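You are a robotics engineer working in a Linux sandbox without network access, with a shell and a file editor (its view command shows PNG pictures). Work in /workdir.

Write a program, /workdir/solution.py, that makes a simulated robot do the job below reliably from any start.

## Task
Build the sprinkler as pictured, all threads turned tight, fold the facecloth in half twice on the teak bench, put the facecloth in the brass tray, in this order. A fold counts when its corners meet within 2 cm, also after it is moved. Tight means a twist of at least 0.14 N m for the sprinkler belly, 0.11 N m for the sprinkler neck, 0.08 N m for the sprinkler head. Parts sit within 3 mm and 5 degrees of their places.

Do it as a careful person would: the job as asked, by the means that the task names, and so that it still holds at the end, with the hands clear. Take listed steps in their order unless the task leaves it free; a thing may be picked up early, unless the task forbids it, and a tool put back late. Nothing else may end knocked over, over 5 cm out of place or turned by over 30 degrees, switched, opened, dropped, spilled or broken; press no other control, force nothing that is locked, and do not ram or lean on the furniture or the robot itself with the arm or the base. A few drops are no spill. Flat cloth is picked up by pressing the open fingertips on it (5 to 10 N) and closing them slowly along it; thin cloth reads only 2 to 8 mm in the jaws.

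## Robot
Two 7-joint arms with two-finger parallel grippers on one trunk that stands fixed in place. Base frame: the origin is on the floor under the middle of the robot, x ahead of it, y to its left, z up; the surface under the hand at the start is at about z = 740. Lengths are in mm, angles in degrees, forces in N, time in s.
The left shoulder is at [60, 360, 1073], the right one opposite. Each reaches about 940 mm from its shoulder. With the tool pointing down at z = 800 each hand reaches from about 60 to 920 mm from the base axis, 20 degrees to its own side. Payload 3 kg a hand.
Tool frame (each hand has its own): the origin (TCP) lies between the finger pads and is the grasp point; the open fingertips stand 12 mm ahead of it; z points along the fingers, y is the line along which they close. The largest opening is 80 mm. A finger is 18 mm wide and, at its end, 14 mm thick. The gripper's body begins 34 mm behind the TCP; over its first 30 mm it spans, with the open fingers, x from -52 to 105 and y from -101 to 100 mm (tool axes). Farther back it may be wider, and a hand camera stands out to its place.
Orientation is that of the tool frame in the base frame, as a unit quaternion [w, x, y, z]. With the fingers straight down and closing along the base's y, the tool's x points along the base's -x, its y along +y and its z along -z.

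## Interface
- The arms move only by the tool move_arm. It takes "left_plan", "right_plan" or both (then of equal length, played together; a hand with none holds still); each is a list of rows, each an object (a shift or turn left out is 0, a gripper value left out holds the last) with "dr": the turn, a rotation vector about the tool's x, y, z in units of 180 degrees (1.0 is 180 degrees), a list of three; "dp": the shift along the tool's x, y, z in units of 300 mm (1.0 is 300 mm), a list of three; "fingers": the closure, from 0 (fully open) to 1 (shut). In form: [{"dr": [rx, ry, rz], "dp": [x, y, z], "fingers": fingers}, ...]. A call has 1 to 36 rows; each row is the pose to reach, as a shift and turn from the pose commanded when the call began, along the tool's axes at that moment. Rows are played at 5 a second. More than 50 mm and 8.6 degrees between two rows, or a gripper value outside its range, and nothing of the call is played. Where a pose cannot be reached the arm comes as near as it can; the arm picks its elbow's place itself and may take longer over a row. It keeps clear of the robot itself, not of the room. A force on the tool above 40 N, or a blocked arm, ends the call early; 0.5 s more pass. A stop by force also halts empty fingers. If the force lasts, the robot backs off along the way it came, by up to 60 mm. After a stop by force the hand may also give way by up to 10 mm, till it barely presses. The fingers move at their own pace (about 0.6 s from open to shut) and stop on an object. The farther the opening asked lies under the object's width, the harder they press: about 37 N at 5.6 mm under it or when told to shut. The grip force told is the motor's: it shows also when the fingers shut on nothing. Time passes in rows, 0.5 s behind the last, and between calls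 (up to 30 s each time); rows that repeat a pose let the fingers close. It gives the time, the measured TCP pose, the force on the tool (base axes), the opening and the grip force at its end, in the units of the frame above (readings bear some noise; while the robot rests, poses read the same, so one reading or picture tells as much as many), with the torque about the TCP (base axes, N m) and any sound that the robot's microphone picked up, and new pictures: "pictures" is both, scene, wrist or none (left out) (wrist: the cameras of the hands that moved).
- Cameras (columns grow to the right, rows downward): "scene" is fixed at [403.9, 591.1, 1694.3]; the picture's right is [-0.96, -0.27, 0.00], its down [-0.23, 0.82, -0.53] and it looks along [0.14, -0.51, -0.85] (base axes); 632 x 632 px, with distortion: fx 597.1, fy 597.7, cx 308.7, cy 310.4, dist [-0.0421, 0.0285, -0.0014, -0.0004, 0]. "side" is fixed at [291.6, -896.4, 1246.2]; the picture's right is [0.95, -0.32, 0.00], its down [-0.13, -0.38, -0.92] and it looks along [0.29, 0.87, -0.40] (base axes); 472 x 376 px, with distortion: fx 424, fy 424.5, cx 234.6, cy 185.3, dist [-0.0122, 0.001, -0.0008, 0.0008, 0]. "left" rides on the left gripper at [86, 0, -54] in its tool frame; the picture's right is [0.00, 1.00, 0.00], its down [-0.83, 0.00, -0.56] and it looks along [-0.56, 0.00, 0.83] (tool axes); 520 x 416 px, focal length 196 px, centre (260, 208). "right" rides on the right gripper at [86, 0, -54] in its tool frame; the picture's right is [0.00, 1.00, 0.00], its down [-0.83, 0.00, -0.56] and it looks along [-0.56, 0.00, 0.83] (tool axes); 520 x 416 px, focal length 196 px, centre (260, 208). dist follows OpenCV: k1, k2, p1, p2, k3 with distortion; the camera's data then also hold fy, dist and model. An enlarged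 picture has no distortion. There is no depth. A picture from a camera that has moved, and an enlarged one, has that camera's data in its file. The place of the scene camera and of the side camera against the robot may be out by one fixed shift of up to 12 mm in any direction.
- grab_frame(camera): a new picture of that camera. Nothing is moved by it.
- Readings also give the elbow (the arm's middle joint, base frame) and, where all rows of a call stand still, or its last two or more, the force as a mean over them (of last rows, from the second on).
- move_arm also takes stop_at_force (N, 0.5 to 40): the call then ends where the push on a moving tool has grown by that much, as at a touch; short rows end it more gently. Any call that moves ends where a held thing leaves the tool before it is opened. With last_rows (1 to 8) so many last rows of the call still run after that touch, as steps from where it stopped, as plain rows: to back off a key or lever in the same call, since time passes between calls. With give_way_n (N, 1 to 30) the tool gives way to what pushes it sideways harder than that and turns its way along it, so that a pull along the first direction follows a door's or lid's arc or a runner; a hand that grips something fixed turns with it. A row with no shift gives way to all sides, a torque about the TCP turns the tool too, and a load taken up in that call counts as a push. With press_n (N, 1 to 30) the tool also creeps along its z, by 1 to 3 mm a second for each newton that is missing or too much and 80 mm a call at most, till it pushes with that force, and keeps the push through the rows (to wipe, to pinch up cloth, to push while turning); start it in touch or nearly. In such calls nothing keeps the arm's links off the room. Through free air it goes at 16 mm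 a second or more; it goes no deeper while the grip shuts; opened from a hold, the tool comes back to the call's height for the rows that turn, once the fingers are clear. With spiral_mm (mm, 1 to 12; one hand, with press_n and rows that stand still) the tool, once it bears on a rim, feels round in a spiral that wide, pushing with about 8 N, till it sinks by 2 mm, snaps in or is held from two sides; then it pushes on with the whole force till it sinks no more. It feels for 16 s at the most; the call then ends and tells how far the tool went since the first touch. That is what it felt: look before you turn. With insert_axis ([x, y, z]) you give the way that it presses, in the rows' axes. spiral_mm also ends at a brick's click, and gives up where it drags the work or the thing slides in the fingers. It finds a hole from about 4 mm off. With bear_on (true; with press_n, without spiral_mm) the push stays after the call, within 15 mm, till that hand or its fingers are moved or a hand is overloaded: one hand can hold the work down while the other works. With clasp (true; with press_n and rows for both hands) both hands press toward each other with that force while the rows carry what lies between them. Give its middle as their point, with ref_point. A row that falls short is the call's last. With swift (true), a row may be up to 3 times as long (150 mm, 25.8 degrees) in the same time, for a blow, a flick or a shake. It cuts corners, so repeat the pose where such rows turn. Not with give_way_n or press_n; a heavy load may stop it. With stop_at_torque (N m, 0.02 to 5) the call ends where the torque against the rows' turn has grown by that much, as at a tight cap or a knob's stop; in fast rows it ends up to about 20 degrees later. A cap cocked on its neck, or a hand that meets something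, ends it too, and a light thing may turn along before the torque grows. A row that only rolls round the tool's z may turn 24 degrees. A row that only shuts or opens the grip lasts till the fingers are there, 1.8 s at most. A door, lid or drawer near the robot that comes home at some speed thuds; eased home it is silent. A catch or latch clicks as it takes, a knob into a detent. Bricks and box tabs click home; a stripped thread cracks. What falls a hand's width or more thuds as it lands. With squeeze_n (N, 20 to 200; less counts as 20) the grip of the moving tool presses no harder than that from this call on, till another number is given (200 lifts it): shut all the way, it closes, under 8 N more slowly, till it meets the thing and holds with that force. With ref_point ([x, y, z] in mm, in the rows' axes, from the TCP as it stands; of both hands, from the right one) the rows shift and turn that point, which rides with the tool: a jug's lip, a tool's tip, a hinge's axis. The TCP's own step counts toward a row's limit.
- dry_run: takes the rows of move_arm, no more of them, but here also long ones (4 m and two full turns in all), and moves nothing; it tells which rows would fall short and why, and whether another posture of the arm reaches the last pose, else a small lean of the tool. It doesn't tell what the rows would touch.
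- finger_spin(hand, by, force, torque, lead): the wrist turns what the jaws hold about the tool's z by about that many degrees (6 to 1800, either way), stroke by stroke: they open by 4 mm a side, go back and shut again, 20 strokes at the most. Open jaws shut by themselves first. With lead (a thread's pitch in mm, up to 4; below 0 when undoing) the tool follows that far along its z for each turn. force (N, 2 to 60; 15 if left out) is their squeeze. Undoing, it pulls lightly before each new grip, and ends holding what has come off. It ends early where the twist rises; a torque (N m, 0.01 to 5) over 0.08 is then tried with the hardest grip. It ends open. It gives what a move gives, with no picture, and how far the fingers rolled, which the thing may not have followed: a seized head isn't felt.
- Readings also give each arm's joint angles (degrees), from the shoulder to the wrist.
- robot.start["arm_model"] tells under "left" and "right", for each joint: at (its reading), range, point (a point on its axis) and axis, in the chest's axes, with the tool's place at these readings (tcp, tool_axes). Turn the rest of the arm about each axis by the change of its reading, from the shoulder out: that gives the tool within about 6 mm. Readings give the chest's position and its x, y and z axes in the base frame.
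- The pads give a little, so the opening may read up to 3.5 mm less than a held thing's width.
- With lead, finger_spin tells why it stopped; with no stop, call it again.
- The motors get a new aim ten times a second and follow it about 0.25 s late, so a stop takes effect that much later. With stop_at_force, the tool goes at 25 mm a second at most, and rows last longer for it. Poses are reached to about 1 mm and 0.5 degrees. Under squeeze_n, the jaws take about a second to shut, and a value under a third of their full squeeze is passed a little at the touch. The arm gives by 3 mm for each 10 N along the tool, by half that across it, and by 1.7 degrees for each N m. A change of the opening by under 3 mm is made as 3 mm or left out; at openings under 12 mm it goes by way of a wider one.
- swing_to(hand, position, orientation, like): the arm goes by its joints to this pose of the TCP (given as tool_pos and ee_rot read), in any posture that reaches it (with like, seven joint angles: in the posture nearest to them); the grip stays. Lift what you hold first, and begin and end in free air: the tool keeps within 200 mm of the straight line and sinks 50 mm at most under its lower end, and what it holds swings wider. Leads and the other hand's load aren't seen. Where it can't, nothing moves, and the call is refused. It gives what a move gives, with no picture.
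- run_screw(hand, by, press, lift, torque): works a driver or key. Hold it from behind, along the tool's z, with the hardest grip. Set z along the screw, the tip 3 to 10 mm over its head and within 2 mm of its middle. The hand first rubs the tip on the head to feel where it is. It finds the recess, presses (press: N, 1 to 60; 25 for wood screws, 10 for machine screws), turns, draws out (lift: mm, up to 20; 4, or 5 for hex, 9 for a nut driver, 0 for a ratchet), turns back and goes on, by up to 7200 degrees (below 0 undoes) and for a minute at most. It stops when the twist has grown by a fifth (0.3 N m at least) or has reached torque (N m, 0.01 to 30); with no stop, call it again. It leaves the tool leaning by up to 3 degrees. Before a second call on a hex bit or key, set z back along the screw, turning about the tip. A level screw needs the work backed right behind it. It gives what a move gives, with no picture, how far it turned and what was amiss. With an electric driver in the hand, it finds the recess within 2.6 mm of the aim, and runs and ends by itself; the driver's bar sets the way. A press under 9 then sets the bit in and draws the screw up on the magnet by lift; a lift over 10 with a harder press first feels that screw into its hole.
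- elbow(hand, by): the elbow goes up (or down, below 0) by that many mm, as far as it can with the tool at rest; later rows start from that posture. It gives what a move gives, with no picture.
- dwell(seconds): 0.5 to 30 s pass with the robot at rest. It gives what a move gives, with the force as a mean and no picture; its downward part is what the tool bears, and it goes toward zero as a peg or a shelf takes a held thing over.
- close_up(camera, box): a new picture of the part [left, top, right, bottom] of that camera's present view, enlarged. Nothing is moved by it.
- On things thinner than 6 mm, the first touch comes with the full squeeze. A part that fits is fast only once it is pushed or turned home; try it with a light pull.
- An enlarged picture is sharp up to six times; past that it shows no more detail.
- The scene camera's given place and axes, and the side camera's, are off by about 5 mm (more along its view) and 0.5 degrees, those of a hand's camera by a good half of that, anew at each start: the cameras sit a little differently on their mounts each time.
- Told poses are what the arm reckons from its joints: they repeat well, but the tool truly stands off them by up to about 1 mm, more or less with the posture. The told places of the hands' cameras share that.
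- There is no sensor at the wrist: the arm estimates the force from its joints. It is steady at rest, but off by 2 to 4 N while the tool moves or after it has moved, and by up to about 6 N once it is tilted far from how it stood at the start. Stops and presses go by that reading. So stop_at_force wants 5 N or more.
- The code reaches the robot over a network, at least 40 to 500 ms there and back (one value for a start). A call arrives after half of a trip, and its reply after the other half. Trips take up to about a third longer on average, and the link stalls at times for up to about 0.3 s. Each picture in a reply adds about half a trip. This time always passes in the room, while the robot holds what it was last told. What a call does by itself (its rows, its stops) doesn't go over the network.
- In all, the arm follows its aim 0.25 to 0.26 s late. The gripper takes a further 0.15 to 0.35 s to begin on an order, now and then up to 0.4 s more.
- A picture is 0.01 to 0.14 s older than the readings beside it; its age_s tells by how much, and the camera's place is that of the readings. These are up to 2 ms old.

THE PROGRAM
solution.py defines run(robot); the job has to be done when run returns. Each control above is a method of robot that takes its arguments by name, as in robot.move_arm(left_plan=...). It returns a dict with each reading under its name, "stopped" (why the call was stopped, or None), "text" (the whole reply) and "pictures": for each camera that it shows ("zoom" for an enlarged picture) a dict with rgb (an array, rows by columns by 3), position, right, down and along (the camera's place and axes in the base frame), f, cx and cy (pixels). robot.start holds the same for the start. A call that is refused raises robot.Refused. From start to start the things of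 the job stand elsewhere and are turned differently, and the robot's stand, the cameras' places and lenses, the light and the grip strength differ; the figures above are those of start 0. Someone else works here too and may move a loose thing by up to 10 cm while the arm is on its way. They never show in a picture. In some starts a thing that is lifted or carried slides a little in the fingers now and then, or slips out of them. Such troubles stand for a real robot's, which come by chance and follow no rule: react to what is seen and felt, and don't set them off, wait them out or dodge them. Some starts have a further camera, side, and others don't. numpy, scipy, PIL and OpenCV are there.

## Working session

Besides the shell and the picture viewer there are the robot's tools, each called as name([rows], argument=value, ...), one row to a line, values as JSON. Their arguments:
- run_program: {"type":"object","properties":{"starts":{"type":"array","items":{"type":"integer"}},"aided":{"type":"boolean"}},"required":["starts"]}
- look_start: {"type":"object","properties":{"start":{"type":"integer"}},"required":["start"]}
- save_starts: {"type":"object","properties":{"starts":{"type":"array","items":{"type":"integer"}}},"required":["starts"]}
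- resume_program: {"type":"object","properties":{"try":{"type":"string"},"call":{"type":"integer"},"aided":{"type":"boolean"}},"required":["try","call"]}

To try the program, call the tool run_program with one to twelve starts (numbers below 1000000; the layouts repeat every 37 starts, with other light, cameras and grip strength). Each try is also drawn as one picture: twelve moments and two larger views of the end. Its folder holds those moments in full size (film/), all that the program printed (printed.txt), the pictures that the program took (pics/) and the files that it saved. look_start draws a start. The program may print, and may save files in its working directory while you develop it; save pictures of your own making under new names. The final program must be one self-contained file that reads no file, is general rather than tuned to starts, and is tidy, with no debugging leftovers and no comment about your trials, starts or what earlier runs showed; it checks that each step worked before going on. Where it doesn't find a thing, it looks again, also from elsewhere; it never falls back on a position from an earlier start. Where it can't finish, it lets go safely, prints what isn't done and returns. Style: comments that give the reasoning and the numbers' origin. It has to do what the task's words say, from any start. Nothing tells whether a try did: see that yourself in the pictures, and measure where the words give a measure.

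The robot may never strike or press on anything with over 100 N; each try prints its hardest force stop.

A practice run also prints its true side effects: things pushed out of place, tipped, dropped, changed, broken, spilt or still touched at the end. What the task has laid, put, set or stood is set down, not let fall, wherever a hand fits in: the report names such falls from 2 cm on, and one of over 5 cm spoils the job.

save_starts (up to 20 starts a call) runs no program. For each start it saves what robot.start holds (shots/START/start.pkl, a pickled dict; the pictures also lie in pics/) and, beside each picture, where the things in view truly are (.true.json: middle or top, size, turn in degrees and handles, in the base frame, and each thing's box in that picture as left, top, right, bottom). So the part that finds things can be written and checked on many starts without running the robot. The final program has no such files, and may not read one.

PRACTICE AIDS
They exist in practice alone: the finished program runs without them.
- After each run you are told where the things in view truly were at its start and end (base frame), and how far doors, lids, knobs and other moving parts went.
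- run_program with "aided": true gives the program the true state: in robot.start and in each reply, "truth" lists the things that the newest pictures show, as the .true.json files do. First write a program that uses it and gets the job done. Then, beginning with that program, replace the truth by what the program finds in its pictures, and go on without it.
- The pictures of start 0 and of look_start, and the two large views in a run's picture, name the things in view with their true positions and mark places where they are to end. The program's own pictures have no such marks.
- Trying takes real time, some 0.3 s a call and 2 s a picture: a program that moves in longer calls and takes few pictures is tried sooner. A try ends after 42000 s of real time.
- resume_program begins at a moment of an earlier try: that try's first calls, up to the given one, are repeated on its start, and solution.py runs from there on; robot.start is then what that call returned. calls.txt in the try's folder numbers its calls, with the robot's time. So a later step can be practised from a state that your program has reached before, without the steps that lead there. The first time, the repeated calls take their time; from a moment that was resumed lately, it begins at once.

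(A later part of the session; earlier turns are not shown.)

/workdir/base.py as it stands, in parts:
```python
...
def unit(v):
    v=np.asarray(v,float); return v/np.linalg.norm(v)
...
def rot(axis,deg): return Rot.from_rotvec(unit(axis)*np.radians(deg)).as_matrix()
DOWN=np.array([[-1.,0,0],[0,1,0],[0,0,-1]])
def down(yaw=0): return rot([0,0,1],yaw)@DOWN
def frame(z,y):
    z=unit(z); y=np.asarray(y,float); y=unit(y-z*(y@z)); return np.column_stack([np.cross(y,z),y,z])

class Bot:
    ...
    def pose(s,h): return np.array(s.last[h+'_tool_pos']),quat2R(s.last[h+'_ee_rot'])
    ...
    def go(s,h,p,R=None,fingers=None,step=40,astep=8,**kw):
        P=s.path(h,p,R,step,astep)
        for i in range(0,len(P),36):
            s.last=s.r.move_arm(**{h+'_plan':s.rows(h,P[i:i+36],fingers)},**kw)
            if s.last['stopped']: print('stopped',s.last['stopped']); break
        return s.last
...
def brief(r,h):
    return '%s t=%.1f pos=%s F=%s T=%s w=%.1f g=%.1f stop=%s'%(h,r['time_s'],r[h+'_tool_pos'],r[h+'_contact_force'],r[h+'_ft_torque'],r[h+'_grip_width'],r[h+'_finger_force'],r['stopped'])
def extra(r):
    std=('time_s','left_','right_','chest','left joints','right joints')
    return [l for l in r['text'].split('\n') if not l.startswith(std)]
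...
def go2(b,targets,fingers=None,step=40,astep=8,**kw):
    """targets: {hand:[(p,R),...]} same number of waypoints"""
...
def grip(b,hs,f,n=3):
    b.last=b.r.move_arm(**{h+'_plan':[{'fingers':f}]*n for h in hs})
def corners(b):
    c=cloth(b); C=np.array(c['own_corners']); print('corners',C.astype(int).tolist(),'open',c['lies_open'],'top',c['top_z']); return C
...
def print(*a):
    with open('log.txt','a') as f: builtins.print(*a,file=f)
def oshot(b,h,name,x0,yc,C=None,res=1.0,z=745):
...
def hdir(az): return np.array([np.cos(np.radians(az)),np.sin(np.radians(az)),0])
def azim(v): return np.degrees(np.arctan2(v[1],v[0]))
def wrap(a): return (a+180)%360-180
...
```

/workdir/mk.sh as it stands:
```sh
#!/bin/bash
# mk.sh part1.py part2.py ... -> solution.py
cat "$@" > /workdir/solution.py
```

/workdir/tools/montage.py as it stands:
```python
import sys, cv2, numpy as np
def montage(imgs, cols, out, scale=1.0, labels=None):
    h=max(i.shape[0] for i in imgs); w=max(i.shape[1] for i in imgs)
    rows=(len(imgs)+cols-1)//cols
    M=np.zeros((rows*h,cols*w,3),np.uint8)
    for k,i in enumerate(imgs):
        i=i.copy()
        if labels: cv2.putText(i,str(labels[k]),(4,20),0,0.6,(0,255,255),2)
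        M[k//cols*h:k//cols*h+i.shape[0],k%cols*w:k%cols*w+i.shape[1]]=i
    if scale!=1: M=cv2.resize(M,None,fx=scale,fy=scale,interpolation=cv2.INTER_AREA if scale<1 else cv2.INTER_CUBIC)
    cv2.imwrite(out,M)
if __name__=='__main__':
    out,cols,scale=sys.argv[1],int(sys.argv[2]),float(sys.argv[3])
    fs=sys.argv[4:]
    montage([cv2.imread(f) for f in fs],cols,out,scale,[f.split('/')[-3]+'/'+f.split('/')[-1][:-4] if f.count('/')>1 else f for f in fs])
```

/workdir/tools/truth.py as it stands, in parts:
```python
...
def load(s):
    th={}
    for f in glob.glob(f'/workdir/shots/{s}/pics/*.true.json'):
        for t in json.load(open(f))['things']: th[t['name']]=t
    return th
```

View /workdir/v/a.png

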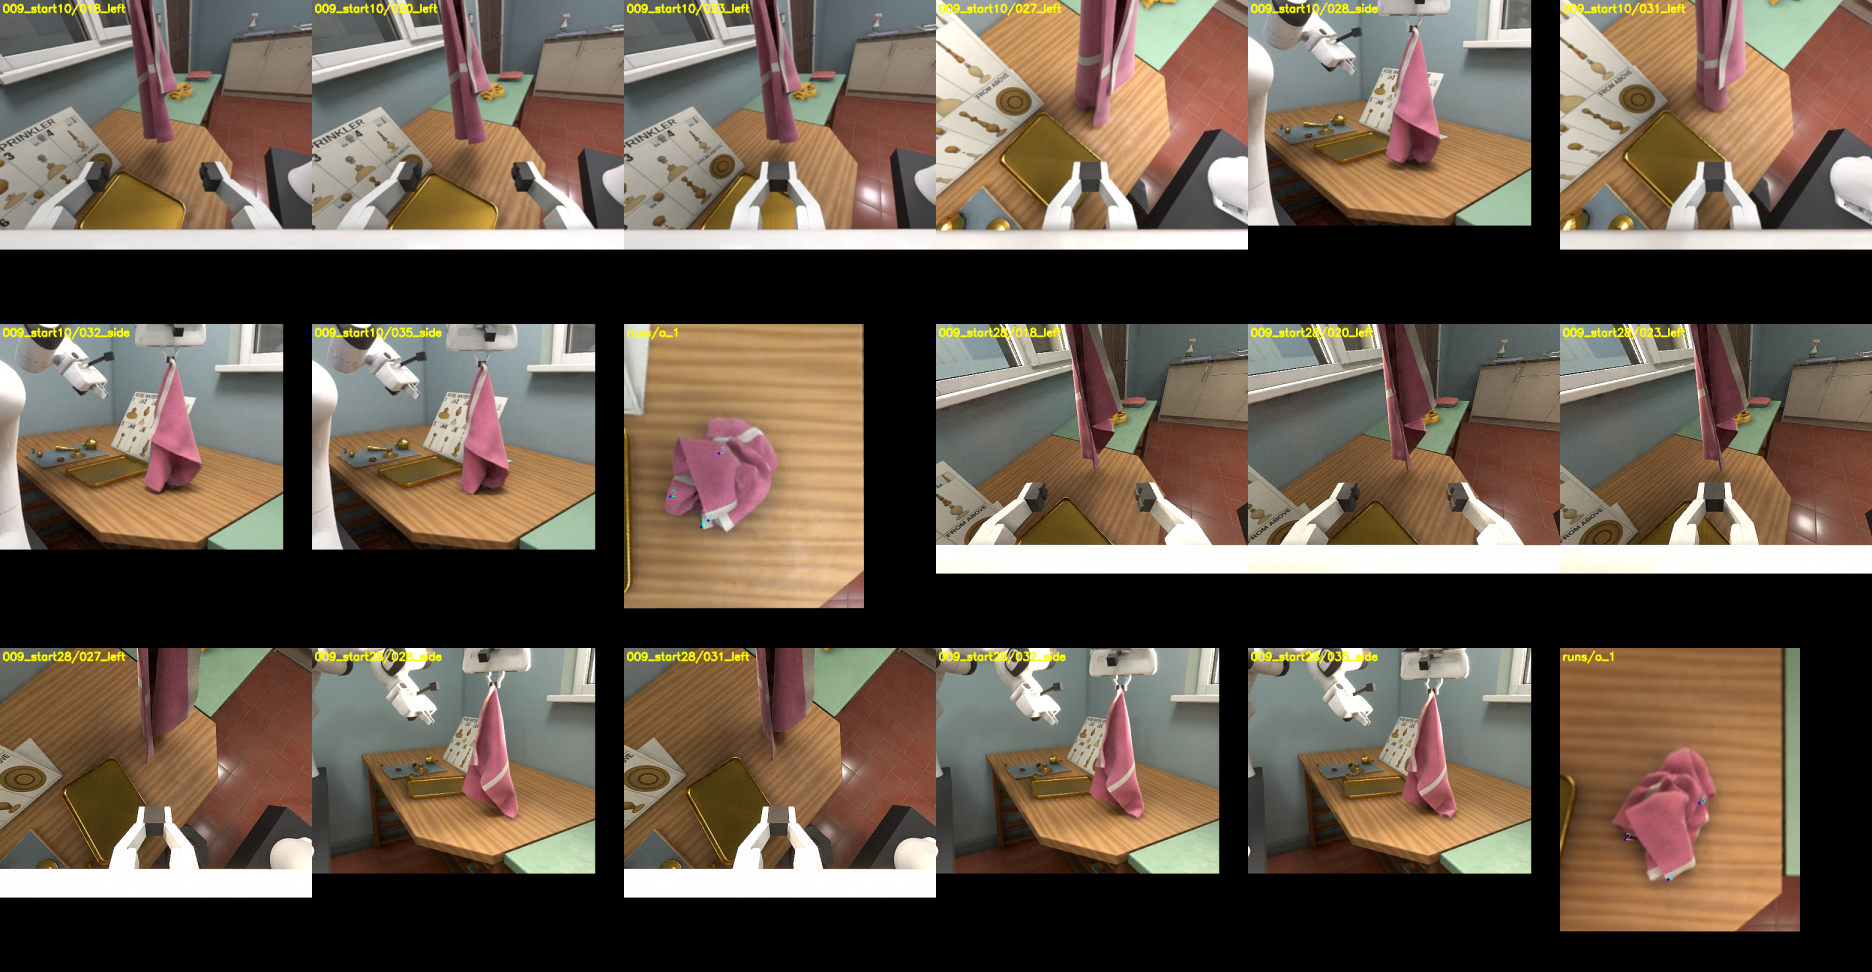

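```bash
cd /workdir; cat > kin.py <<'E'

class Arm:
    """Kinematics of one arm, from the joint axes that the robot tells."""
    def __init__(self, model, chest):
        self.at = np.array(model['at'], float)
        self.low, self.high = np.array(model['range'], float).T
        self.points = np.array(model['point'], float) + chest
        self.axes = np.array([unit(a) for a in model['axis']])
        self.tcp = np.array(model['tcp'], float) + chest
        self.tool = np.array(model['tool_axes'], float).T

    def forward(self, q):
        turns = Rot.from_rotvec(self.axes * np.radians(q - self.at)[:, None]).as_matrix()
        R, t = np.eye(3), np.zeros(3)
        points, axes = np.empty((7, 3)), np.empty((7, 3))
        for i in range(7):
            points[i], axes[i] = R @ self.points[i] + t, R @ self.axes[i]
            R = R @ turns[i]
            t = points[i] - R @ self.points[i]
        return R @ self.tcp + t, R @ self.tool, points, axes

    def follow(self, q, poses):
        """joint angles along poses; returns list of q, worst miss"""
        q = np.array(q, float); out = []; worst = 0
        for p, R in poses:
            for it in range(12):
                p0, R0, points, axes = self.forward(q)
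                err = np.r_[(p - p0) / 300, Rot.from_matrix(R @ R0.T).as_rotvec()]
                miss = np.linalg.norm(err) * 300
                if miss < 0.5: break
                J = np.vstack([np.cross(axes, p0 - points).T / 300, axes.T])
                room = np.minimum(q - self.low, self.high - q)
                w = np.ones(7)
                for _ in range(2):
                    Jw = J * w
                    dq = np.degrees(w * (Jw.T @ np.linalg.solve(Jw @ Jw.T + 1e-4 * np.eye(6), err)))
                    toward = np.sign(dq) == np.sign(q - (self.low + self.high) / 2)
                    w = np.where(toward, np.clip(room / 25, 0.01, 1), 1)
                q = np.clip(q + dq * min(1, 15 / np.abs(dq).max()), self.low, self.high)
            worst = max(worst, miss); out.append(q)
        return out, worst

def interp(ways, step=40, astep=8):
    out = []
    for (p0, R0), (p, R) in zip(ways, ways[1:]):
        rv = Rot.from_matrix(R0.T @ R).as_rotvec()
        n = int(max(1, np.ceil(np.linalg.norm(p - p0) / step), np.ceil(np.degrees(np.linalg.norm(rv)) / astep)))
        out += [(p0 + (p - p0) * k / n, R0 @ Rot.from_rotvec(rv * k / n).as_matrix()) for k in range(1, n + 1)]
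    return out
E
cat > tools/k1.py <<'E'
import builtins
exec(open('/workdir/base.py').read()); exec(open('/workdir/kin.py').read()); print=builtins.print
np.set_printoptions(precision=0,suppress=True,linewidth=200)
st=pickle.load(open('/workdir/shots/28/start.pkl','rb'))
arm={h:Arm(st['arm_model'][h],np.array(st['chest position'])) for h in('left','right')}
def chain(h,ways,show=True):
    a=arm[h]; q=a.at; cur=a.forward(q)[:2]
    for w in ways:
        w=(np.array(w[0],float),w[1])
        qs,miss=a.follow(q,interp([cur,w])); q=qs[-1]; cur=w
        pts=a.forward(q)[2]
        if show: print(w[0],q,'miss %.0f'%miss,'elbow',pts[3],'wrist',pts[4])
    return q
if __name__=='__main__':
  for x0,yL in((393,-240),(243,-10),(293,-190)):
    for up in (1,-1):
      for az,pitch in((-90,0),(-75,15)):
        print('---',x0,yL,'up',up,az,pitch)
        P=np.array([x0+200,yL-130,1290]); u=hdir(az); 
        Rl=frame(u*np.cos(np.radians(pitch))-Z*np.sin(np.radians(pitch)),up*np.cross(u,Z)); e=hdir(-20); s=np.cross(e,Z)
        A=np.array([x0+90,yL-30,740]); Rl2=frame(-Z,up*np.cross(e,Z))
        chain('left',[([480,100,1100],down(-170 if up>0 else -60)),(P-u*260-Z*250,Rl),(P-u*90-Z*355,Rl),(A+Z*320,Rl2),(A+s*165+Z*110,rot(e,-20)@Rl2),(A+Z*20,Rl2)])
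E
python3 tools/k1.py
```

```text
--- 393 -240 up 1 -90 0
[ 480.  100. 1100.] [  27.  -10.    5.  126.    1.   64. -139.] miss 0 elbow [  78.  343. 1399.] wrist [ 404.  145. 1307.]
[ 593. -110. 1040.] [ 148.  -99.  -95.  113.  -70.    3. -209.] miss 49 elbow [ 367.  457. 1016.] wrist [506.  90. 993.]
[ 593. -280.  935.] [ 164.  -99. -102.   93.  -71.   -5. -209.] miss 137 elbow [ 380.  368. 1007.] wrist [533.  17. 920.]
[ 483. -270. 1060.] [ 164.  -57.  -90.   87.  -65.   78. -108.] miss 330 elbow [ 336.  354. 1247.] wrist [ 521.   12. 1305.]
[ 427. -425.  850.] [164. -96. -93.  94. -96.  64. -92.] miss 488 elbow [ 384.  367. 1036.] wrist [ 542.    8. 1014.]
[ 483. -270.  760.] [ 164.  -99.  -96.   94. -103.   78. -108.] miss 346 elbow [ 381.  367. 1016.] wrist [534.   8. 971.]
--- 393 -240 up 1 -75 15
[ 480.  100. 1100.] [  27.  -10.    5.  126.    1.   64. -139.] miss 0 elbow [  78.  343. 1399.] wrist [ 404.  145. 1307.]
[ 526. -119. 1040.] [ 155.  -56. -113.  127.  -37.  -25. -208.] miss 0 elbow [ 346.  407. 1224.] wrist [ 429.   83. 1019.]
[ 570. -283.  935.] [ 164.  -87. -110.  100.  -35.  -13. -209.] miss 156 elbow [ 386.  373. 1060.] wrist [505.  25. 923.]
[ 483. -270. 1060.] [ 164.  -60.  -89.   82.  -67.   81. -105.] miss 331 elbow [ 347.  357. 1230.] wrist [ 560.   35. 1300.]
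[ 427. -425.  850.] [164. -93. -88.  84. -97.  68. -85.] miss 498 elbow [ 386.  368. 1061.] wrist [ 608.   44. 1066.]
[ 483. -270.  760.] [ 164.  -99.  -96.   94. -103.   78. -108.] miss 344 elbow [ 381.  367. 1016.] wrist [534.   8. 971.]
--- 393 -240 up -1 -90 0
[ 480.  100. 1100.] [ 22. -11.   9. 126.   2.  64. -30.] miss 0 elbow [  76.  340. 1399.] wrist [ 404.  145. 1307.]
[ 593. -110. 1040.] [  25.   26.    5.  109.  110.   68. -139.] miss 0 elbow [ 252.  265. 1320.] wrist [ 536.   97. 1107.]
[ 593. -280.  935.] [  36.   54.    9.   78.  116.   56. -142.] miss 0 elbow [ 297.  171. 1195.] wrist [ 539.  -73. 1005.]
[ 483. -270. 1060.] [ 75.  49. -36.  54.  26.  84.  26.] miss 0 elbow [ 181.  101. 1232.] wrist [ 422. -206. 1267.]
[ 427. -425.  850.] [59. 80. 12. 25.  4. 62. 39.] miss 19 elbow [ 212.   72. 1047.] wrist [ 396. -274. 1026.]
[ 483. -270.  760.] [ 57.  96. -12.   6.  12.  82.  36.] miss 25 elbow [242. 113. 961.] wrist [ 450. -220.  962.]
--- 393 -240 up -1 -75 15
[ 480.  100. 1100.] [ 22. -11.   9. 126.   2.  64. -30.] miss 0 elbow [  76.  340. 1399.] wrist [ 404.  145. 1307.]
[ 526. -119. 1040.] [  36.   12.    6.  121.  123.   40. -142.] miss 0 elbow [ 176.  267. 1364.] wrist [ 426.   43. 1161.]
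[ 570. -283.  935.] [  44.   46.    7.   83.  128.   30. -145.] miss 0 elbow [ 256.  154. 1234.] wrist [ 474. -121. 1058.]
[ 483. -270. 1060.] [ 76.  49. -39.  54.  29.  85.  26.] miss 0 elbow [ 178.   99. 1230.] wrist [ 421. -207. 1267.]
[ 427. -425.  850.] [58. 72. 11. 40.  5. 55. 38.] miss 15 elbow [ 218.   75. 1094.] wrist [ 391. -271. 1027.]
[ 483. -270.  760.] [ 57.  96. -12.   6.  12.  82.  36.] miss 25 elbow [242. 113. 961.] wrist [ 450. -220.  962.]
--- 243 -10 up 1 -90 0
[ 480.  100. 1100.] [  27.  -10.    5.  126.    1.   64. -139.] miss 0 elbow [  78.  343. 1399.] wrist [ 404.  145. 1307.]
[ 443.  120. 1040.] [  99.  -99. -106.  157.  -76.    9. -209.] miss 64 elbow [ 186.  653. 1001.] wrist [351. 297. 990.]
[443. -50. 935.] [ 146.  -86. -122.  122. -105.  -29. -179.] miss 52 elbow [ 362.  482. 1051.] wrist [444. 157. 847.]
[ 333.  -40. 1060.] [  78.  -11.  -21.  132.   -5.   58. -141.] miss 3 elbow [  93.  350. 1398.] wrist [ 288.   36. 1267.]
[ 277. -195.  850.] [  77.   25.   -7.  124.   47.   22. -172.] miss 0 elbow [ 117.  161. 1325.] wrist [ 223.  -88. 1040.]
[333. -40. 760.] [  81.   30.  -20.  136.   32.   18. -168.] miss 0 elbow [ 124.  144. 1310.] wrist [258.   7. 967.]
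--- 243 -10 up 1 -75 15
[ 480.  100. 1100.] [  27.  -10.    5.  126.    1.   64. -139.] miss 0 elbow [  78.  343. 1399.] wrist [ 404.  145. 1307.]
[ 376.  111. 1040.] [  95.  -60.  -99.  171.  -62.  -19. -207.] miss 0 elbow [ 168.  630. 1221.] wrist [ 280.  313. 1018.]
[420. -53. 935.] [ 151.  -57. -123.  144.  -47.  -33. -209.] miss 42 elbow [ 347.  440. 1206.] wrist [350. 160. 931.]
[ 333.  -40. 1060.] [  52.  -10.    3.  132.    1.   58. -145.] miss 40 elbow [  72.  337. 1399.] wrist [ 283.   32. 1267.]
[ 277. -195.  850.] [  55.   25.   14.  126.   28.   17. -159.] miss 0 elbow [ 162.  180. 1326.] wrist [ 234.  -73. 1034.]
[333. -40. 760.] [  63.   27.   -6.  138.   10.   15. -152.] miss 0 elbow [ 166.  169. 1316.] wrist [274.  26. 967.]
--- 243 -10 up -1 -90 0
[ 480.  100. 1100.] [ 22. -11.   9. 126.   2.  64. -30.] miss 0 elbow [  76.  340. 1399.] wrist [ 404.  145. 1307.]
[ 443.  120. 1040.] [  43.   -5.  -37.  151.   94.   84. -148.] miss 0 elbow [ 123.  369. 1393.] wrist [ 396.  327. 1115.]
[443. -50. 935.] [  54.   22.  -24.  138.  122.   86. -157.] miss 0 elbow [ 197.  230. 1339.] wrist [ 409.  157. 1016.]
[ 333.  -40. 1060.] [ 41. -10.  14. 132.   3.  58.  33.] miss 0 elbow [  63.  330. 1398.] wrist [ 281.   31. 1267.]
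[ 277. -195.  850.] [ 46.  26.  22. 127.  18.  15.  28.] miss 0 elbow [ 182.  189. 1323.] wrist [ 241.  -65. 1030.]
[333. -40. 760.] [ 56.  27.  -0. 138.   0.  15.  36.] miss 0 elbow [ 182.  180. 1317.] wrist [283.  33. 967.]
--- 243 -10 up -1 -75 15
[ 480.  100. 1100.] [ 22. -11.   9. 126.   2.  64. -30.] miss 0 elbow [  76.  340. 1399.] wrist [ 404.  145. 1307.]
[ 376.  111. 1040.] [  61.  -37.  -37.  167.  105.   34. -146.] miss 0 elbow [  37.  507. 1364.] wrist [ 281.  273. 1164.]
[420. -53. 935.] [  78.   11.  -37.  145.  139.   57. -157.] miss 0 elbow [ 134.  249. 1371.] wrist [ 340.  111. 1067.]
[ 333.  -40. 1060.] [ 40. -10.  15. 132.   3.  58.  33.] miss 0 elbow [  62.  330. 1398.] wrist [ 280.   30. 1267.]
[ 277. -195.  850.] [ 45.  26.  23. 127.  16.  15.  29.] miss 0 elbow [ 184.  190. 1323.] wrist [ 242.  -64. 1030.]
[333. -40. 760.] [ 55.  27.   1. 138.  -1.  15.  36.] miss 0 elbow [ 184.  181. 1317.] wrist [284.  33. 967.]
--- 293 -190 up 1 -90 0
[ 480.  100. 1100.] [  27.  -10.    5.  126.    1.   64. -139.] miss 0 elbow [  78.  343. 1399.] wrist [ 404.  145. 1307.]
[ 493.  -60. 1040.] [ 135.  -99. -101.  131.  -75.   -1. -209.] miss 19 elbow [ 336.  522. 1008.] wrist [433. 143. 972.]
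[ 493. -230.  935.] [ 164.  -99. -107.  102.  -77.  -12. -209.] miss 82 elbow [ 378.  369. 1000.] wrist [468.   4. 887.]
[ 383. -220. 1060.] [ 164.  -52.  -88.   96.  -61.   75. -100.] miss 211 elbow [ 320.  349. 1270.] wrist [ 454.  -18. 1309.]
[ 327. -375.  850.] [ 164.  -78. -100.   98.  -87.   55.  -78.] miss 393 elbow [ 382.  368. 1125.] wrist [ 526.    8. 1065.]
[ 383. -220.  760.] [ 164.  -99.  -97.  107. -103.   81. -100.] miss 218 elbow [ 381.  367. 1013.] wrist [449. -17. 969.]
--- 293 -190 up 1 -75 15
[ 480.  100. 1100.] [  27.  -10.    5.  126.    1.   64. -139.] miss 0 elbow [  78.  343. 1399.] wrist [ 404.  145. 1307.]
[ 426.  -69. 1040.] [ 144.  -46. -106.  148.  -32.  -33. -209.] miss 14 elbow [ 303.  437. 1277.] wrist [ 335.  136. 1027.]
[ 470. -233.  935.] [ 164.  -71. -120.  117.  -43.  -26. -209.] miss 115 elbow [ 380.  378. 1136.] wrist [440.  54. 922.]
[ 383. -220. 1060.] [ 164.  -51.  -88.   95.  -60.   75. -100.] miss 213 elbow [ 316.  348. 1275.] wrist [ 451.  -19. 1313.]
[ 327. -375.  850.] [ 164.  -75. -101.   98.  -86.   53.  -77.] miss 402 elbow [ 380.  368. 1139.] wrist [ 530.   10. 1076.]
[ 383. -220.  760.] [ 164.  -99.  -97.  107. -103.   81. -100.] miss 216 elbow [ 381.  367. 1013.] wrist [449. -17. 969.]
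--- 293 -190 up -1 -90 0
[ 480.  100. 1100.] [ 22. -11.   9. 126.   2.  64. -30.] miss 0 elbow [  76.  340. 1399.] wrist [ 404.  145. 1307.]
[ 493.  -60. 1040.] [  36.   11.   -7.  132.  114.   74. -146.] miss 0 elbow [ 179.  286. 1368.] wrist [ 444.  147. 1113.]
[ 493. -230.  935.] [  45.   37.   -0.  107.  128.   66. -152.] miss 0 elbow [ 243.  181. 1276.] wrist [ 452.  -23. 1013.]
[ 383. -220. 1060.] [ 89.  24. -34.  91.  15.  69.  32.] miss 0 elbow [ 108.  168. 1332.] wrist [ 329. -150. 1267.]
[ 327. -375.  850.] [ 81.  53. -17.  77.  40.  42.  24.] miss 0 elbow [ 131.   68. 1202.] wrist [ 287. -249. 1032.]
[ 383. -220.  760.] [ 84.  51. -26.  97.  32.  40.  22.] miss 0 elbow [ 124.   73. 1216.] wrist [ 318. -161.  967.]
--- 293 -190 up -1 -75 15
[ 480.  100. 1100.] [ 22. -11.   9. 126.   2.  64. -30.] miss 0 elbow [  76.  340. 1399.] wrist [ 404.  145. 1307.]
[ 426.  -69. 1040.] [  50.   -4.   -5.  141.  131.   41. -149.] miss 0 elbow [ 106.  318. 1394.] wrist [ 335.   94. 1166.]
[ 470. -233.  935.] [  54.   30.   -2.  110.  144.   40. -156.] miss 0 elbow [ 196.  175. 1305.] wrist [ 389.  -69. 1066.]
[ 383. -220. 1060.] [  48.   31.   20.   82.  164.  -33. -128.] miss 193 elbow [ 192.  170. 1304.] wrist [ 343. -187. 1242.]
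[ 327. -375.  850.] [  59.   64.   16.   50.  164.  -33. -137.] miss 177 elbow [ 203.   74. 1141.] wrist [ 339. -287. 1071.]
[ 383. -220.  760.] [  55.   62.   11.   68.  164.  -33. -129.] miss 106 elbow [ 227.   90. 1149.] wrist [ 371. -230.  972.]
```

```bash
cd /workdir
cat > e1.py <<'E'

def pinch2(b,T,opening=40,press=7):
    f0=1-opening/80
    go2(b,{h:[(np.array([p[0],p[1],800.]),R)] for h,(p,R) in T.items()},fingers=f0)
    go2(b,{h:[(np.array([p[0],p[1],766.]),R)] for h,(p,R) in T.items()},fingers=f0)
    r=b.last=b.r.move_arm(**{h+'_plan':[{'fingers':f0}]*6 for h in T},press_n=press); print(*[brief(r,h) for h in T],extra(r))
    r=b.last=b.r.move_arm(**{h+'_plan':[{'fingers':f} for f in np.linspace(f0,1,8).tolist()+[1,1,1,1]] for h in T},press_n=press); print(*[brief(r,h) for h in T],extra(r))

def run(robot):
    b=Bot(robot); h='right'
    T={t['name']:t for t in robot.start['truth']}
    C=np.array(T['facecloth']['own_corners'])
    tray=np.array(T['brass tray']['centre']); x0=T['teak bench']['top'][0]-390; yR=T['teak bench']['top'][1]-647
    ty=np.radians(T['brass tray']['yaw']+90); yL=tray[1]-105*np.cos(ty)-140*abs(np.sin(ty))
    cen=np.array(T['facecloth']['centre'])
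    d=C[1]-cen; a=np.degrees(np.arctan2(d[1],d[0]))-50   # hem direction
    Rz=rot([0,0,1],a)
    p=C[1]+Rz@np.array([-13,-12,0])
    R=down(a-45)
    b.go(h,[p[0],p[1],900],R,fingers=0.5)
    pinch2(b,{h:(p,R)})
    b.go(h,[cen[0],cen[1],1000],R,step=25)
    yc=(yL+yR)/2
    P=np.array([x0+220,yL-130,1290])
    az=-90; u=hdir(az); yaw=0
    b.go(h,P,down(yaw),step=25); 
    b.go('left',P-u*230-Z*190,down(-60))
    C=corners(b); print('rel',((C-P)@rot([0,0,1],yaw)).astype(int).tolist())
    yaw+=wrap(az+180-azim(C[2]-P))
    b.go(h,P,down(yaw),astep=5); print('yaw',yaw)
    b.go('left',P-u*200-Z*190+[-100,0,0],down(-60),pictures='wrist')
    b.go('left',P-u*200-Z*190+[100,0,0],down(-110),pictures='wrist')
    Rl=frame(u,-np.cross(u,Z))
    b.go('left',P-u*260-Z*250,down(-60))
    b.go('left',P-u*230-Z*330,Rl); print(brief(b.last,'left'),extra(b.last),b.last['left_joint angles'])
    C=corners(b)
    g=C[2]+u*12+Z*12
    b.go('left',g-u*80,Rl,pictures='wrist'); print(brief(b.last,'left'),extra(b.last))
    C=corners(b); g=C[2]+u*12+Z*12
    b.go('left',g,Rl,step=20); 
    grip(b,['left'],1,8); print(brief(b.last,'left')); robot.grab_frame(camera='left')
    # stretch
    e=hdir(-20); s=np.cross(e,Z)
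    A=np.array([x0+80,yL-20,740]); B=A+e*350
    Rr=b.pose('right')[1]
    Rl2=down(-20); Rr2=down(160)
    Rr2=down(-20)
    H=1060
    go2(b,{'left':[(g+Z*100-u*100,frame(u-Z,-np.cross(u,Z))),(A+Z*(H-740),Rl2)],'right':[(P-Z*120+[60,0,0],Rr),(B+Z*(H-740),Rr2)]},step=25,astep=6)
    print(brief(b.last,'left'),brief(b.last,'right'),b.last['left_joint angles'],b.last['right_joint angles']); C=corners(b)
    robot.grab_frame(camera='side')
    def at(sv,hv,tilt=0): return {'left':(A+s*sv+Z*hv,rot(e,-tilt)@Rl2),'right':(B+s*sv+Z*hv,Rr2)}
    def path(pts,**kw):
        w=[at(*q) for q in pts]; return go2(b,{k:[x[k] for x in w] for k in('left','right')},**kw)
    path([(-40,280),(165,110,25)],step=15)
    print(brief(b.last,'left'),brief(b.last,'right')); C=corners(b)
    robot.grab_frame(camera='left'); robot.grab_frame(camera='side')
    path([(100,40,15)],step=15)
    grip(b,['left','right'],0.4,5)
    path([(60,140)]); C=corners(b)
    b.go('left',[450,100,1100],None)
    b.go('right',[x0+240,yc,1080],down(0)); oshot(b,'right','o_1',x0,yc,C)
E
./mk.sh base.py e1.py
```

```text
(no output)
```

run_program(starts=[10,28], aided=true)

```text
start 10: the program ran to its end; ended at 68 s after 34 calls; force stops 0; side effects: none; picture: runs/010_start10/film.png
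truly, at the start (base frame, mm): sprinkler foot middle [508.0, 195.0, 769.0], turned -90.0 degrees; sieve thimble middle [374.0, 358.0, 762.0], turned 14.0 degrees; petal collar middle [423.0, 178.0, 755.0], turned 12.0 degrees; sprinkler belly middle [605.0, 258.0, 776.0], turned 52.0 degrees; sprinkler neck middle [510.0, 294.0, 761.0], turned -36.0 degrees; sprinkler head middle [374.0, 280.0, 763.0], turned -147.0 degrees; facecloth middle [660.0, -343.0, 761.0], its own corners [[595.0, -261.0, 769.0], [679.0, -233.0, 743.0], [692.0, -277.0, 746.0], [563.0, -405.0, 745.0]], 27% lying open; teak bench top [683.0, 128.0, 740.0], turned -90.0 degrees; towel tray top [525.0, -38.0, 744.0], turned -89.0 degrees; sprinkler board middle [488.0, 257.0, 745.0], turned -90.0 degrees; brass tray middle [525.0, -38.0, 749.0], turned -89.0 degrees; sprinkler leaflet middle [797.0, 40.0, 873.0], turned -95.0 degrees
truly, at the end (base frame, mm): sprinkler foot middle [508.0, 195.0, 769.0], turned -90.0 degrees; sieve thimble middle [374.0, 358.0, 762.0], turned 14.0 degrees; petal collar middle [423.0, 178.0, 755.0], turned 12.0 degrees; sprinkler belly middle [605.0, 258.0, 776.0], turned 52.0 degrees; sprinkler neck middle [510.0, 294.0, 761.0], turned -36.0 degrees; sprinkler head middle [374.0, 280.0, 763.0], turned -147.0 degrees; facecloth middle [505.0, -297.0, 748.0], its own corners [[615.0, -312.0, 743.0], [659.0, -358.0, 762.0], [338.0, -226.0, 750.0], [357.0, -140.0, 743.0]], 59% lying open; teak bench top [683.0, 128.0, 740.0], turned -90.0 degrees; towel tray top [525.0, -38.0, 744.0], turned -89.0 degrees; brass tray middle [525.0, -38.0, 749.0], turned -89.0 degrees; sprinkler board middle [488.0, 257.0, 745.0], turned -90.0 degrees; sprinkler leaflet middle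 [798.0, 41.0, 873.0], turned -95.0 degrees

start 28: the program ran to its end; ended at 73 s after 34 calls; force stops 0; side effects: none; picture: runs/010_start28/film.png
truly, at the start (base frame, mm): sprinkler foot middle [608.0, 149.0, 769.0], turned -88.0 degrees; sieve thimble middle [441.0, 326.0, 752.0], turned 93.0 degrees; petal collar middle [500.0, 202.0, 755.0], turned 129.0 degrees; sprinkler belly middle [706.0, 241.0, 776.0], turned -84.0 degrees; sprinkler neck middle [602.0, 255.0, 761.0], turned 78.0 degrees; sprinkler head middle [527.0, 62.0, 753.0], turned 100.0 degrees; facecloth middle [663.0, -466.0, 762.0], its own corners [[642.0, -361.0, 770.0], [731.0, -375.0, 743.0], [721.0, -416.0, 749.0], [546.0, -491.0, 748.0]], 26% lying open; teak bench top [783.0, 78.0, 740.0], turned -90.0 degrees; towel tray top [603.0, -103.0, 744.0], turned -104.0 degrees; sprinkler board middle [586.0, 211.0, 745.0], turned -88.0 degrees; brass tray middle [603.0, -103.0, 749.0], turned -104.0 degrees; sprinkler leaflet middle [904.0, 132.0, 873.0], turned -94.0 degrees
truly, at the end (base frame, mm): sprinkler foot middle [608.0, 149.0, 769.0], turned -88.0 degrees; sieve thimble middle [441.0, 326.0, 752.0], turned 93.0 degrees; petal collar middle [500.0, 202.0, 755.0], turned 129.0 degrees; sprinkler belly middle [706.0, 241.0, 776.0], turned -84.0 degrees; sprinkler neck middle [602.0, 255.0, 761.0], turned 78.0 degrees; sprinkler head middle [527.0, 62.0, 753.0], turned 100.0 degrees; facecloth middle [607.0, -397.0, 747.0], its own corners [[670.0, -405.0, 743.0], [760.0, -457.0, 762.0], [453.0, -320.0, 749.0], [471.0, -216.0, 743.0]], 59% lying open; teak bench top [783.0, 78.0, 740.0], turned -90.0 degrees; towel tray top [603.0, -103.0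, 744.0], turned -104.0 degrees; sprinkler board middle [586.0, 211.0, 745.0], turned -88.0 degrees; brass tray middle [603.0, -103.0, 749.0], turned -104.0 degrees
```

```bash
cd /workdir; for d in $(ls -d runs/* | tail -2); do echo $d; cat $d/log.txt | cut -c1-330; done;  python3 tools/montage.py v/a.png 4 0.7 $(for d in $(ls -d runs/* | tail -2); do ls $d/pics/*{left,side}.png | grep -v /000_ | sort; ls $d/o_*.png; done)
```

```text
runs/010_start10
right t=6.2 pos=[673.7, -249.3, 758.1] F=[-1.3, -1.7, 5.8] T=[-0.06, 0.15, 0.1] w=40.0 g=0.3 stop=None []
right t=14.9 pos=[674.0, -250.4, 756.6] F=[-0.4, -2.5, 7.2] T=[0.12, 0.23, -0.01] w=5.2 g=7.4 stop=None []
corners [[546, -196, 1063], [515, -274, 1278], [480, -183, 929], [519, -324, 816]] open 0.16 top 1291.0
rel [[33, 79, -227], [2, 1, -12], [-33, 92, -361], [6, -48, -474]]
yaw -19.648454745596837
left t=35.2 pos=[513.2, -46.4, 960.3] F=[3.2, 2.3, 2.0] T=[0.3, 0.01, -0.22] w=79.9 g=0.1 stop=None [] [4.7, 24.8, 22.0, 127.0, 107.8, 71.0, -155.4]
corners [[568, -210, 1062], [515, -275, 1279], [516, -179, 929], [501, -324, 816]] open 0.16 top 1291.0
left t=36.8 pos=[516.7, -110.2, 940.1] F=[0.5, 2.4, 2.0] T=[0.26, -0.03, -0.02] w=79.9 g=0.0 stop=None []
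corners [[569, -213, 1062], [515, -275, 1278], [516, -180, 928], [500, -324, 816]] open 0.15 top 1290.0
left t=42.4 pos=[515.5, -192.2, 940.3] F=[0.9, 2.5, 1.6] T=[0.23, -0.01, -0.18] w=3.0 g=41.9 stop=None
left t=48.0 pos=[373.2, -165.8, 1060.3] F=[5.6, -1.2, -0.6] T=[0.01, 0.28, -0.1] w=3.0 g=42.7 stop=None right t=48.0 pos=[701.6, -284.0, 1060.2] F=[-3.2, 0.5, -0.1] T=[0.07, 0.11, 0.08] w=5.2 g=7.0 stop=None [47.0, 11.8, 13.2, 105.1, -3.3, 63.4, 41.7] [2.7, 17.7, 4.5, 96.5, -1.1, 66.0, 27.2]
corners [[575, -271, 830], [703, -283, 1047], [365, -163, 1073], [344, -172, 796]] open 0.12 top 1073.0
left t=54.1 pos=[316.6, -320.0, 849.1] F=[6.2, -0.2, 1.6] T=[0.35, 0.32, -0.13] w=3.0 g=42.1 stop=None right t=54.1 pos=[645.7, -440.1, 849.5] F=[-2.4, 1.0, -0.1] T=[-0.09, 0.04, -0.06] w=5.2 g=7.1 stop=None
corners [[615, -312, 743], [647, -440, 837], [310, -312, 861], [357, -140, 743]] open 0.63 top 861.0
corners [[615, -312, 743], [659, -358, 762], [338, -226, 750], [357, -140, 743]] open 0.59 top 779.0
runs/010_start28
right t=6.6 pos=[719.0, -386.9, 757.6] F=[-0.8, -0.5, 5.8] T=[0.0, 0.19, 0.11] w=40.1 g=1.0 stop=None []
right t=16.0 pos=[719.1, -387.7, 755.6] F=[0.9, -1.2, 6.5] T=[-0.06, -0.03, 0.14] w=5.3 g=7.6 stop=None []
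corners [[626, -316, 1056], [612, -368, 1278], [615, -256, 931], [617, -421, 815]] open 0.17 top 1290.0
rel [[13, 52, -234], [-1, 0, -12], [2, 112, -359], [4, -52, -475]]
yaw 1.0162254905785062
left t=37.4 pos=[612.3, -138.9, 959.6] F=[-2.9, 0.0, -2.4] T=[0.15, -0.29, 0.44] w=80.0 g=0.0 stop=None [] [-24.9, 86.0, 80.3, 102.7, 40.4, 16.5, -129.8]
corners [[624, -317, 1056], [612, -367, 1279], [610, -260, 930], [616, -420, 816]] open 0.16 top 1291.0
left t=39.8 pos=[610.7, -191.0, 941.4] F=[-3.1, -0.9, -1.5] T=[0.13, -0.29, 0.56] w=80.0 g=0.0 stop=None []
corners [[625, -316, 1056], [613, -367, 1278], [611, -258, 931], [617, -418, 815]] open 0.16 top 1290.0
left t=45.9 pos=[610.3, -270.9, 943.8] F=[-1.8, -0.4, -2.6] T=[0.19, -0.15, 0.36] w=2.9 g=34.1 stop=None
['left hand out of reach, approached as far as the arm can: row 21 (row 21: the arm would meet the other arm; short by 4.0 mm and 2.0 degrees)']
left t=51.3 pos=[486.6, -250.2, 1058.2] F=[-0.1, -0.9, 0.1] T=[0.21, -0.17, -0.2] w=2.9 g=34.1 stop=None right t=51.3 pos=[792.9, -375.8, 1069.3] F=[-1.1, -1.3, 0.2] T=[0.1, 0.0, 0.13] w=5.1 g=7.2 stop=None [50.9, 35.1, 5.8, 71.1, -3.2, 69.5, 30.3] [0.1, 35.7, -2.0, 67.4, 1.1, 76.6, 16.6]
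corners [[675, -337, 839], [794, -375, 1058], [472, -243, 1069], [478, -219, 791]] open 0.14 top 1070.0
left t=57.9 pos=[417.5, -412.6, 850.9] F=[1.0, -1.8, -0.1] T=[0.36, -0.23, 0.05] w=2.9 g=34.4 stop=None right t=57.9 pos=[744.6, -532.6, 848.0] F=[-3.2, 0.6, 0.2] T=[0.09, 0.03, 0.22] w=5.1 g=7.3 stop=None
corners [[670, -405, 743], [744, -531, 836], [404, -404, 860], [471, -215, 743]] open 0.62 top 860.0
corners [[670, -405, 743], [760, -457, 762], [453, -320, 749], [471, -216, 743]] open 0.59 top 773.0
```

View /workdir/v/a.png

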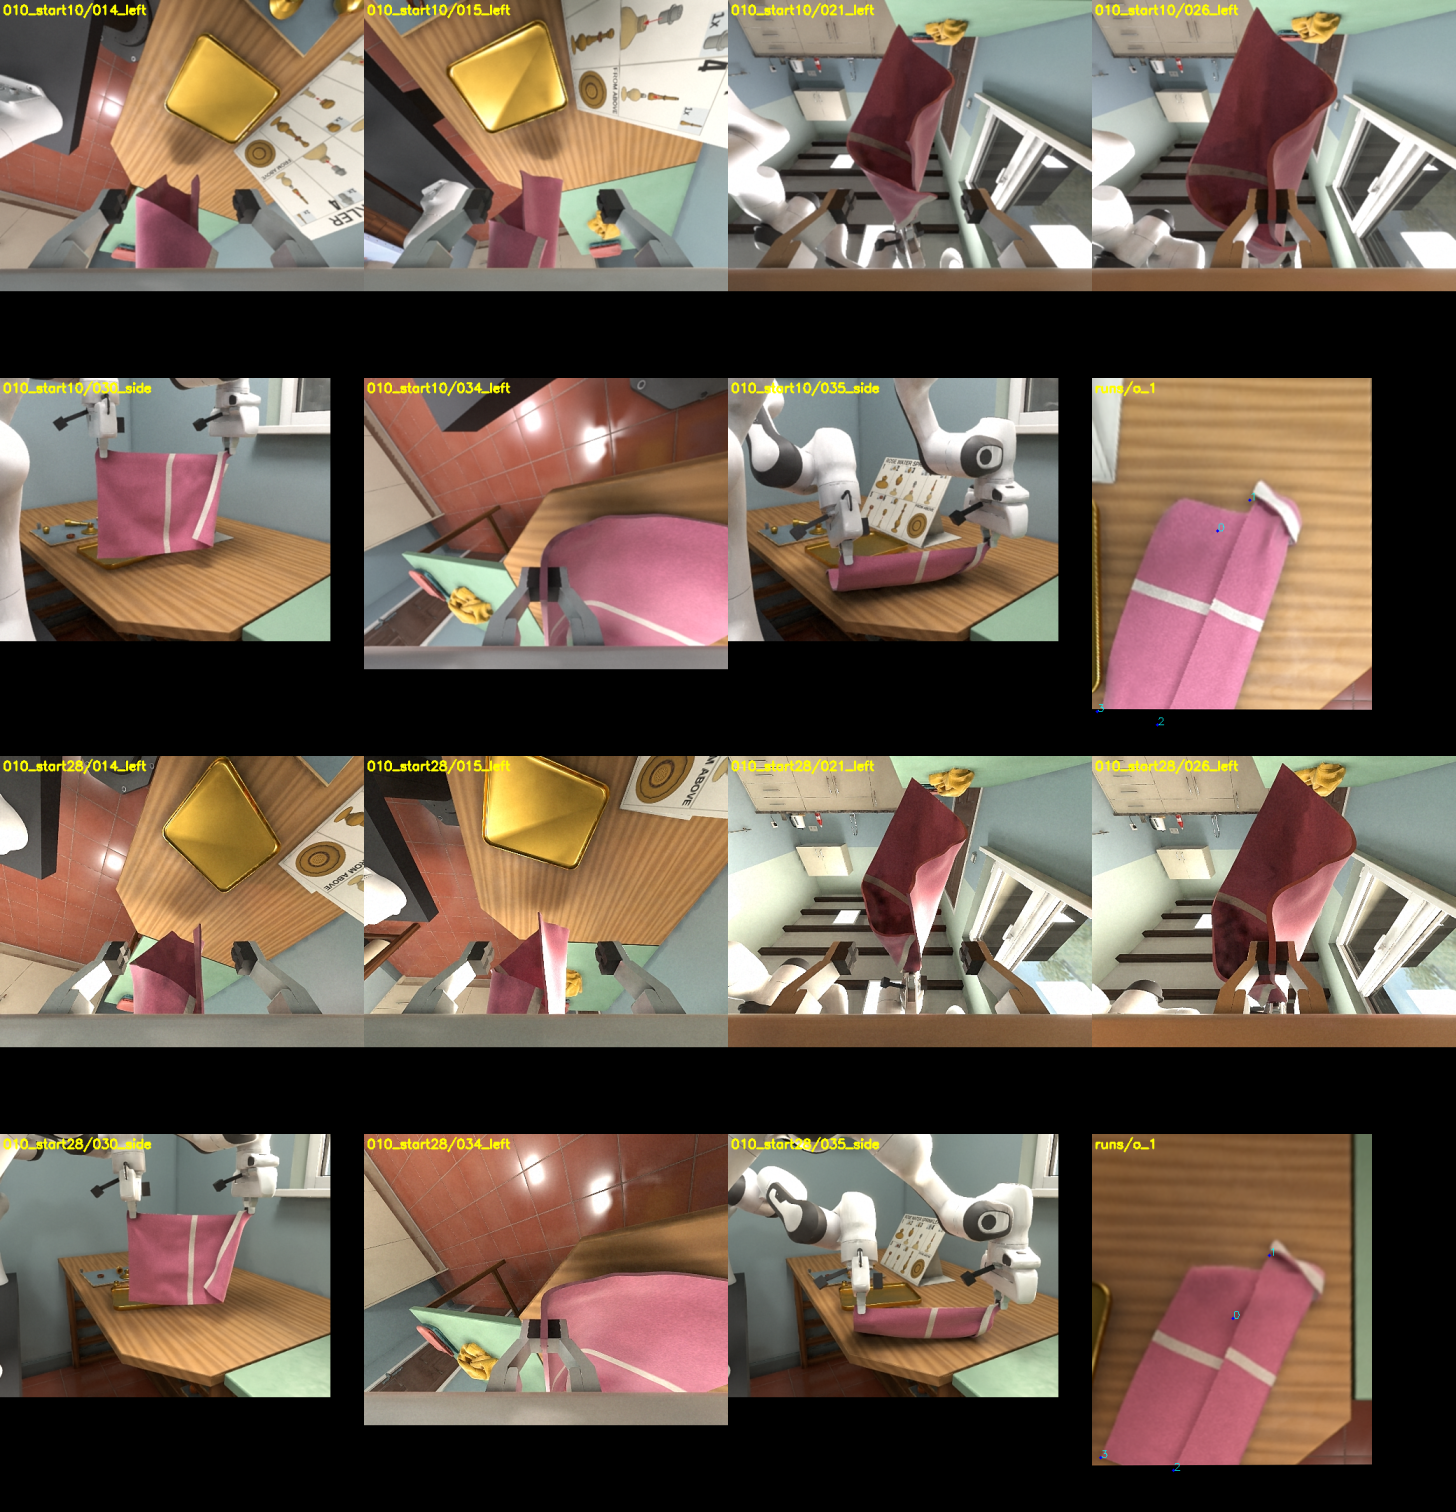

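```bash
cd /workdir
python3 - <<'E'
s=open('e1.py').read()
s=s.replace("    Rr2=down(-20)\n","")
s=s.replace("A=np.array([x0+80,yL-20,740])","A=np.array([x0+90,yL-35,740])")
s=s.replace("(P-Z*120+[60,0,0],Rr)","(P-Z*120+[60,0,0],down(yaw+80))")
s=s.replace("    b.go('left',P-u*200-Z*190+[-100,0,0],down(-60),pictures='wrist')\n    b.go('left',P-u*200-Z*190+[100,0,0],down(-110),pictures='wrist')\n","")
s=s.replace("    robot.grab_frame(camera='left'); robot.grab_frame(camera='side')\n","")
s=s.replace("b.go('left',g-u*80,Rl,pictures='wrist')","b.go('left',g-u*80,Rl)").replace("; robot.grab_frame(camera='left')","")
s=s[:s.index("    path([(100,40,15)]")]+'''    path([(110,40,15)],step=15)
    grip(b,['left','right'],0.4,5)
    path([(60,140)]); C=corners(b)
    def look(n,C):
        b.go('left',[400,150,1100],None)
        b.go('right',[x0+200,yc,1080],None); b.go('right',[x0+200,yc,1080],down(80)); b.go('right',[x0+200,yc,1080],down(0)); oshot(b,'right',n,x0,yc,C)
    look('o_1',C)
    e2=unit((C[0]-C[3])*[1,1,0]); s2=np.cross(e2,Z); R2=down(azim(e2))
    b.go('right',C[0]+Z*200,R2)
    b.go('left',C[3]+Z*200,R2)
    pinch2(b,{'left':(C[3]+e2*13+s2*10,R2),'right':(C[0]-e2*13+s2*10,R2)},opening=34)
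    L=np.linalg.norm(C[0]-C[3])-26; print('L',L)
    B=A+e*(L-4); Rr2=Rl2
    path([(40,40),(80,200),(20,300),(-40,290)],step=20); C=corners(b); robot.grab_frame(camera='side')
    path([(-30,255),(165,110,25)],step=15); C=corners(b)
    A=C[2]+e*13; B=C[1]-e*15; A[2]=B[2]=740
    path([(110,110,15),(40,55),(8,24)],step=15); C=corners(b)
    robot.grab_frame(camera='side')
    grip(b,['left','right'],0.5,5)
    path([(-10,100)]); C=corners(b)
    look('o_2',C)
    # second fold
    e2=unit((C[0]-C[3])*[1,1,0]); s2=np.cross(e2,Z); R2=down(azim(e2)+90)
    far=(C[0]+C[1])/2+s2*58; near=(C[2]+C[3])/2+s2*58; far[2]=near[2]=740
    b.go(h,far+Z*150,R2)
    pinch2(b,{h:(far-e2*12,R2)},opening=40)
    go2(b,{h:[(far-e2*40+Z*60,R2),((far+near)/2+Z*165,R2),(near+e2*50+Z*65,R2),(near+e2*8+Z*30,R2)]},step=15); C=corners(b)
    robot.grab_frame(camera='side')
    grip(b,[h],0.5,5); b.go(h,near-e2*10+Z*120); C=corners(b)
    look('o_3',C)
    near=C.mean(0)+s2*55; near[2]=740
    b.go(h,near+Z*150,R2)
    pinch2(b,{h:(near+e2*12,R2)},opening=50)
    go2(b,{h:[(near+e2*30+Z*60,R2),(near+e2*100+Z*260,R2)]},step=15); C=corners(b)
    robot.grab_frame(camera='side')
    ta=T['brass tray']['yaw']+90; t=hdir(ta); R3=down(ta+90); tc=np.array([tray[0],tray[1],744])
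    go2(b,{h:[(tc+t*100+Z*250,R3),(tc+t*90+Z*205,R3),(tc-t*60+Z*60,R3),(tc-t*85+Z*30,R3)]},step=15); C=corners(b)
    grip(b,[h],0.5,5); b.go(h,tc-t*95+Z*120); C=corners(b)
    b.go(h,tc-t*50+Z*280,down(0)); oshot(b,h,'o_4',x0,tray[1],C)
'''
open('e1.py','w').write(s)
E
./mk.sh base.py e1.py
```

```text
(no output)
```

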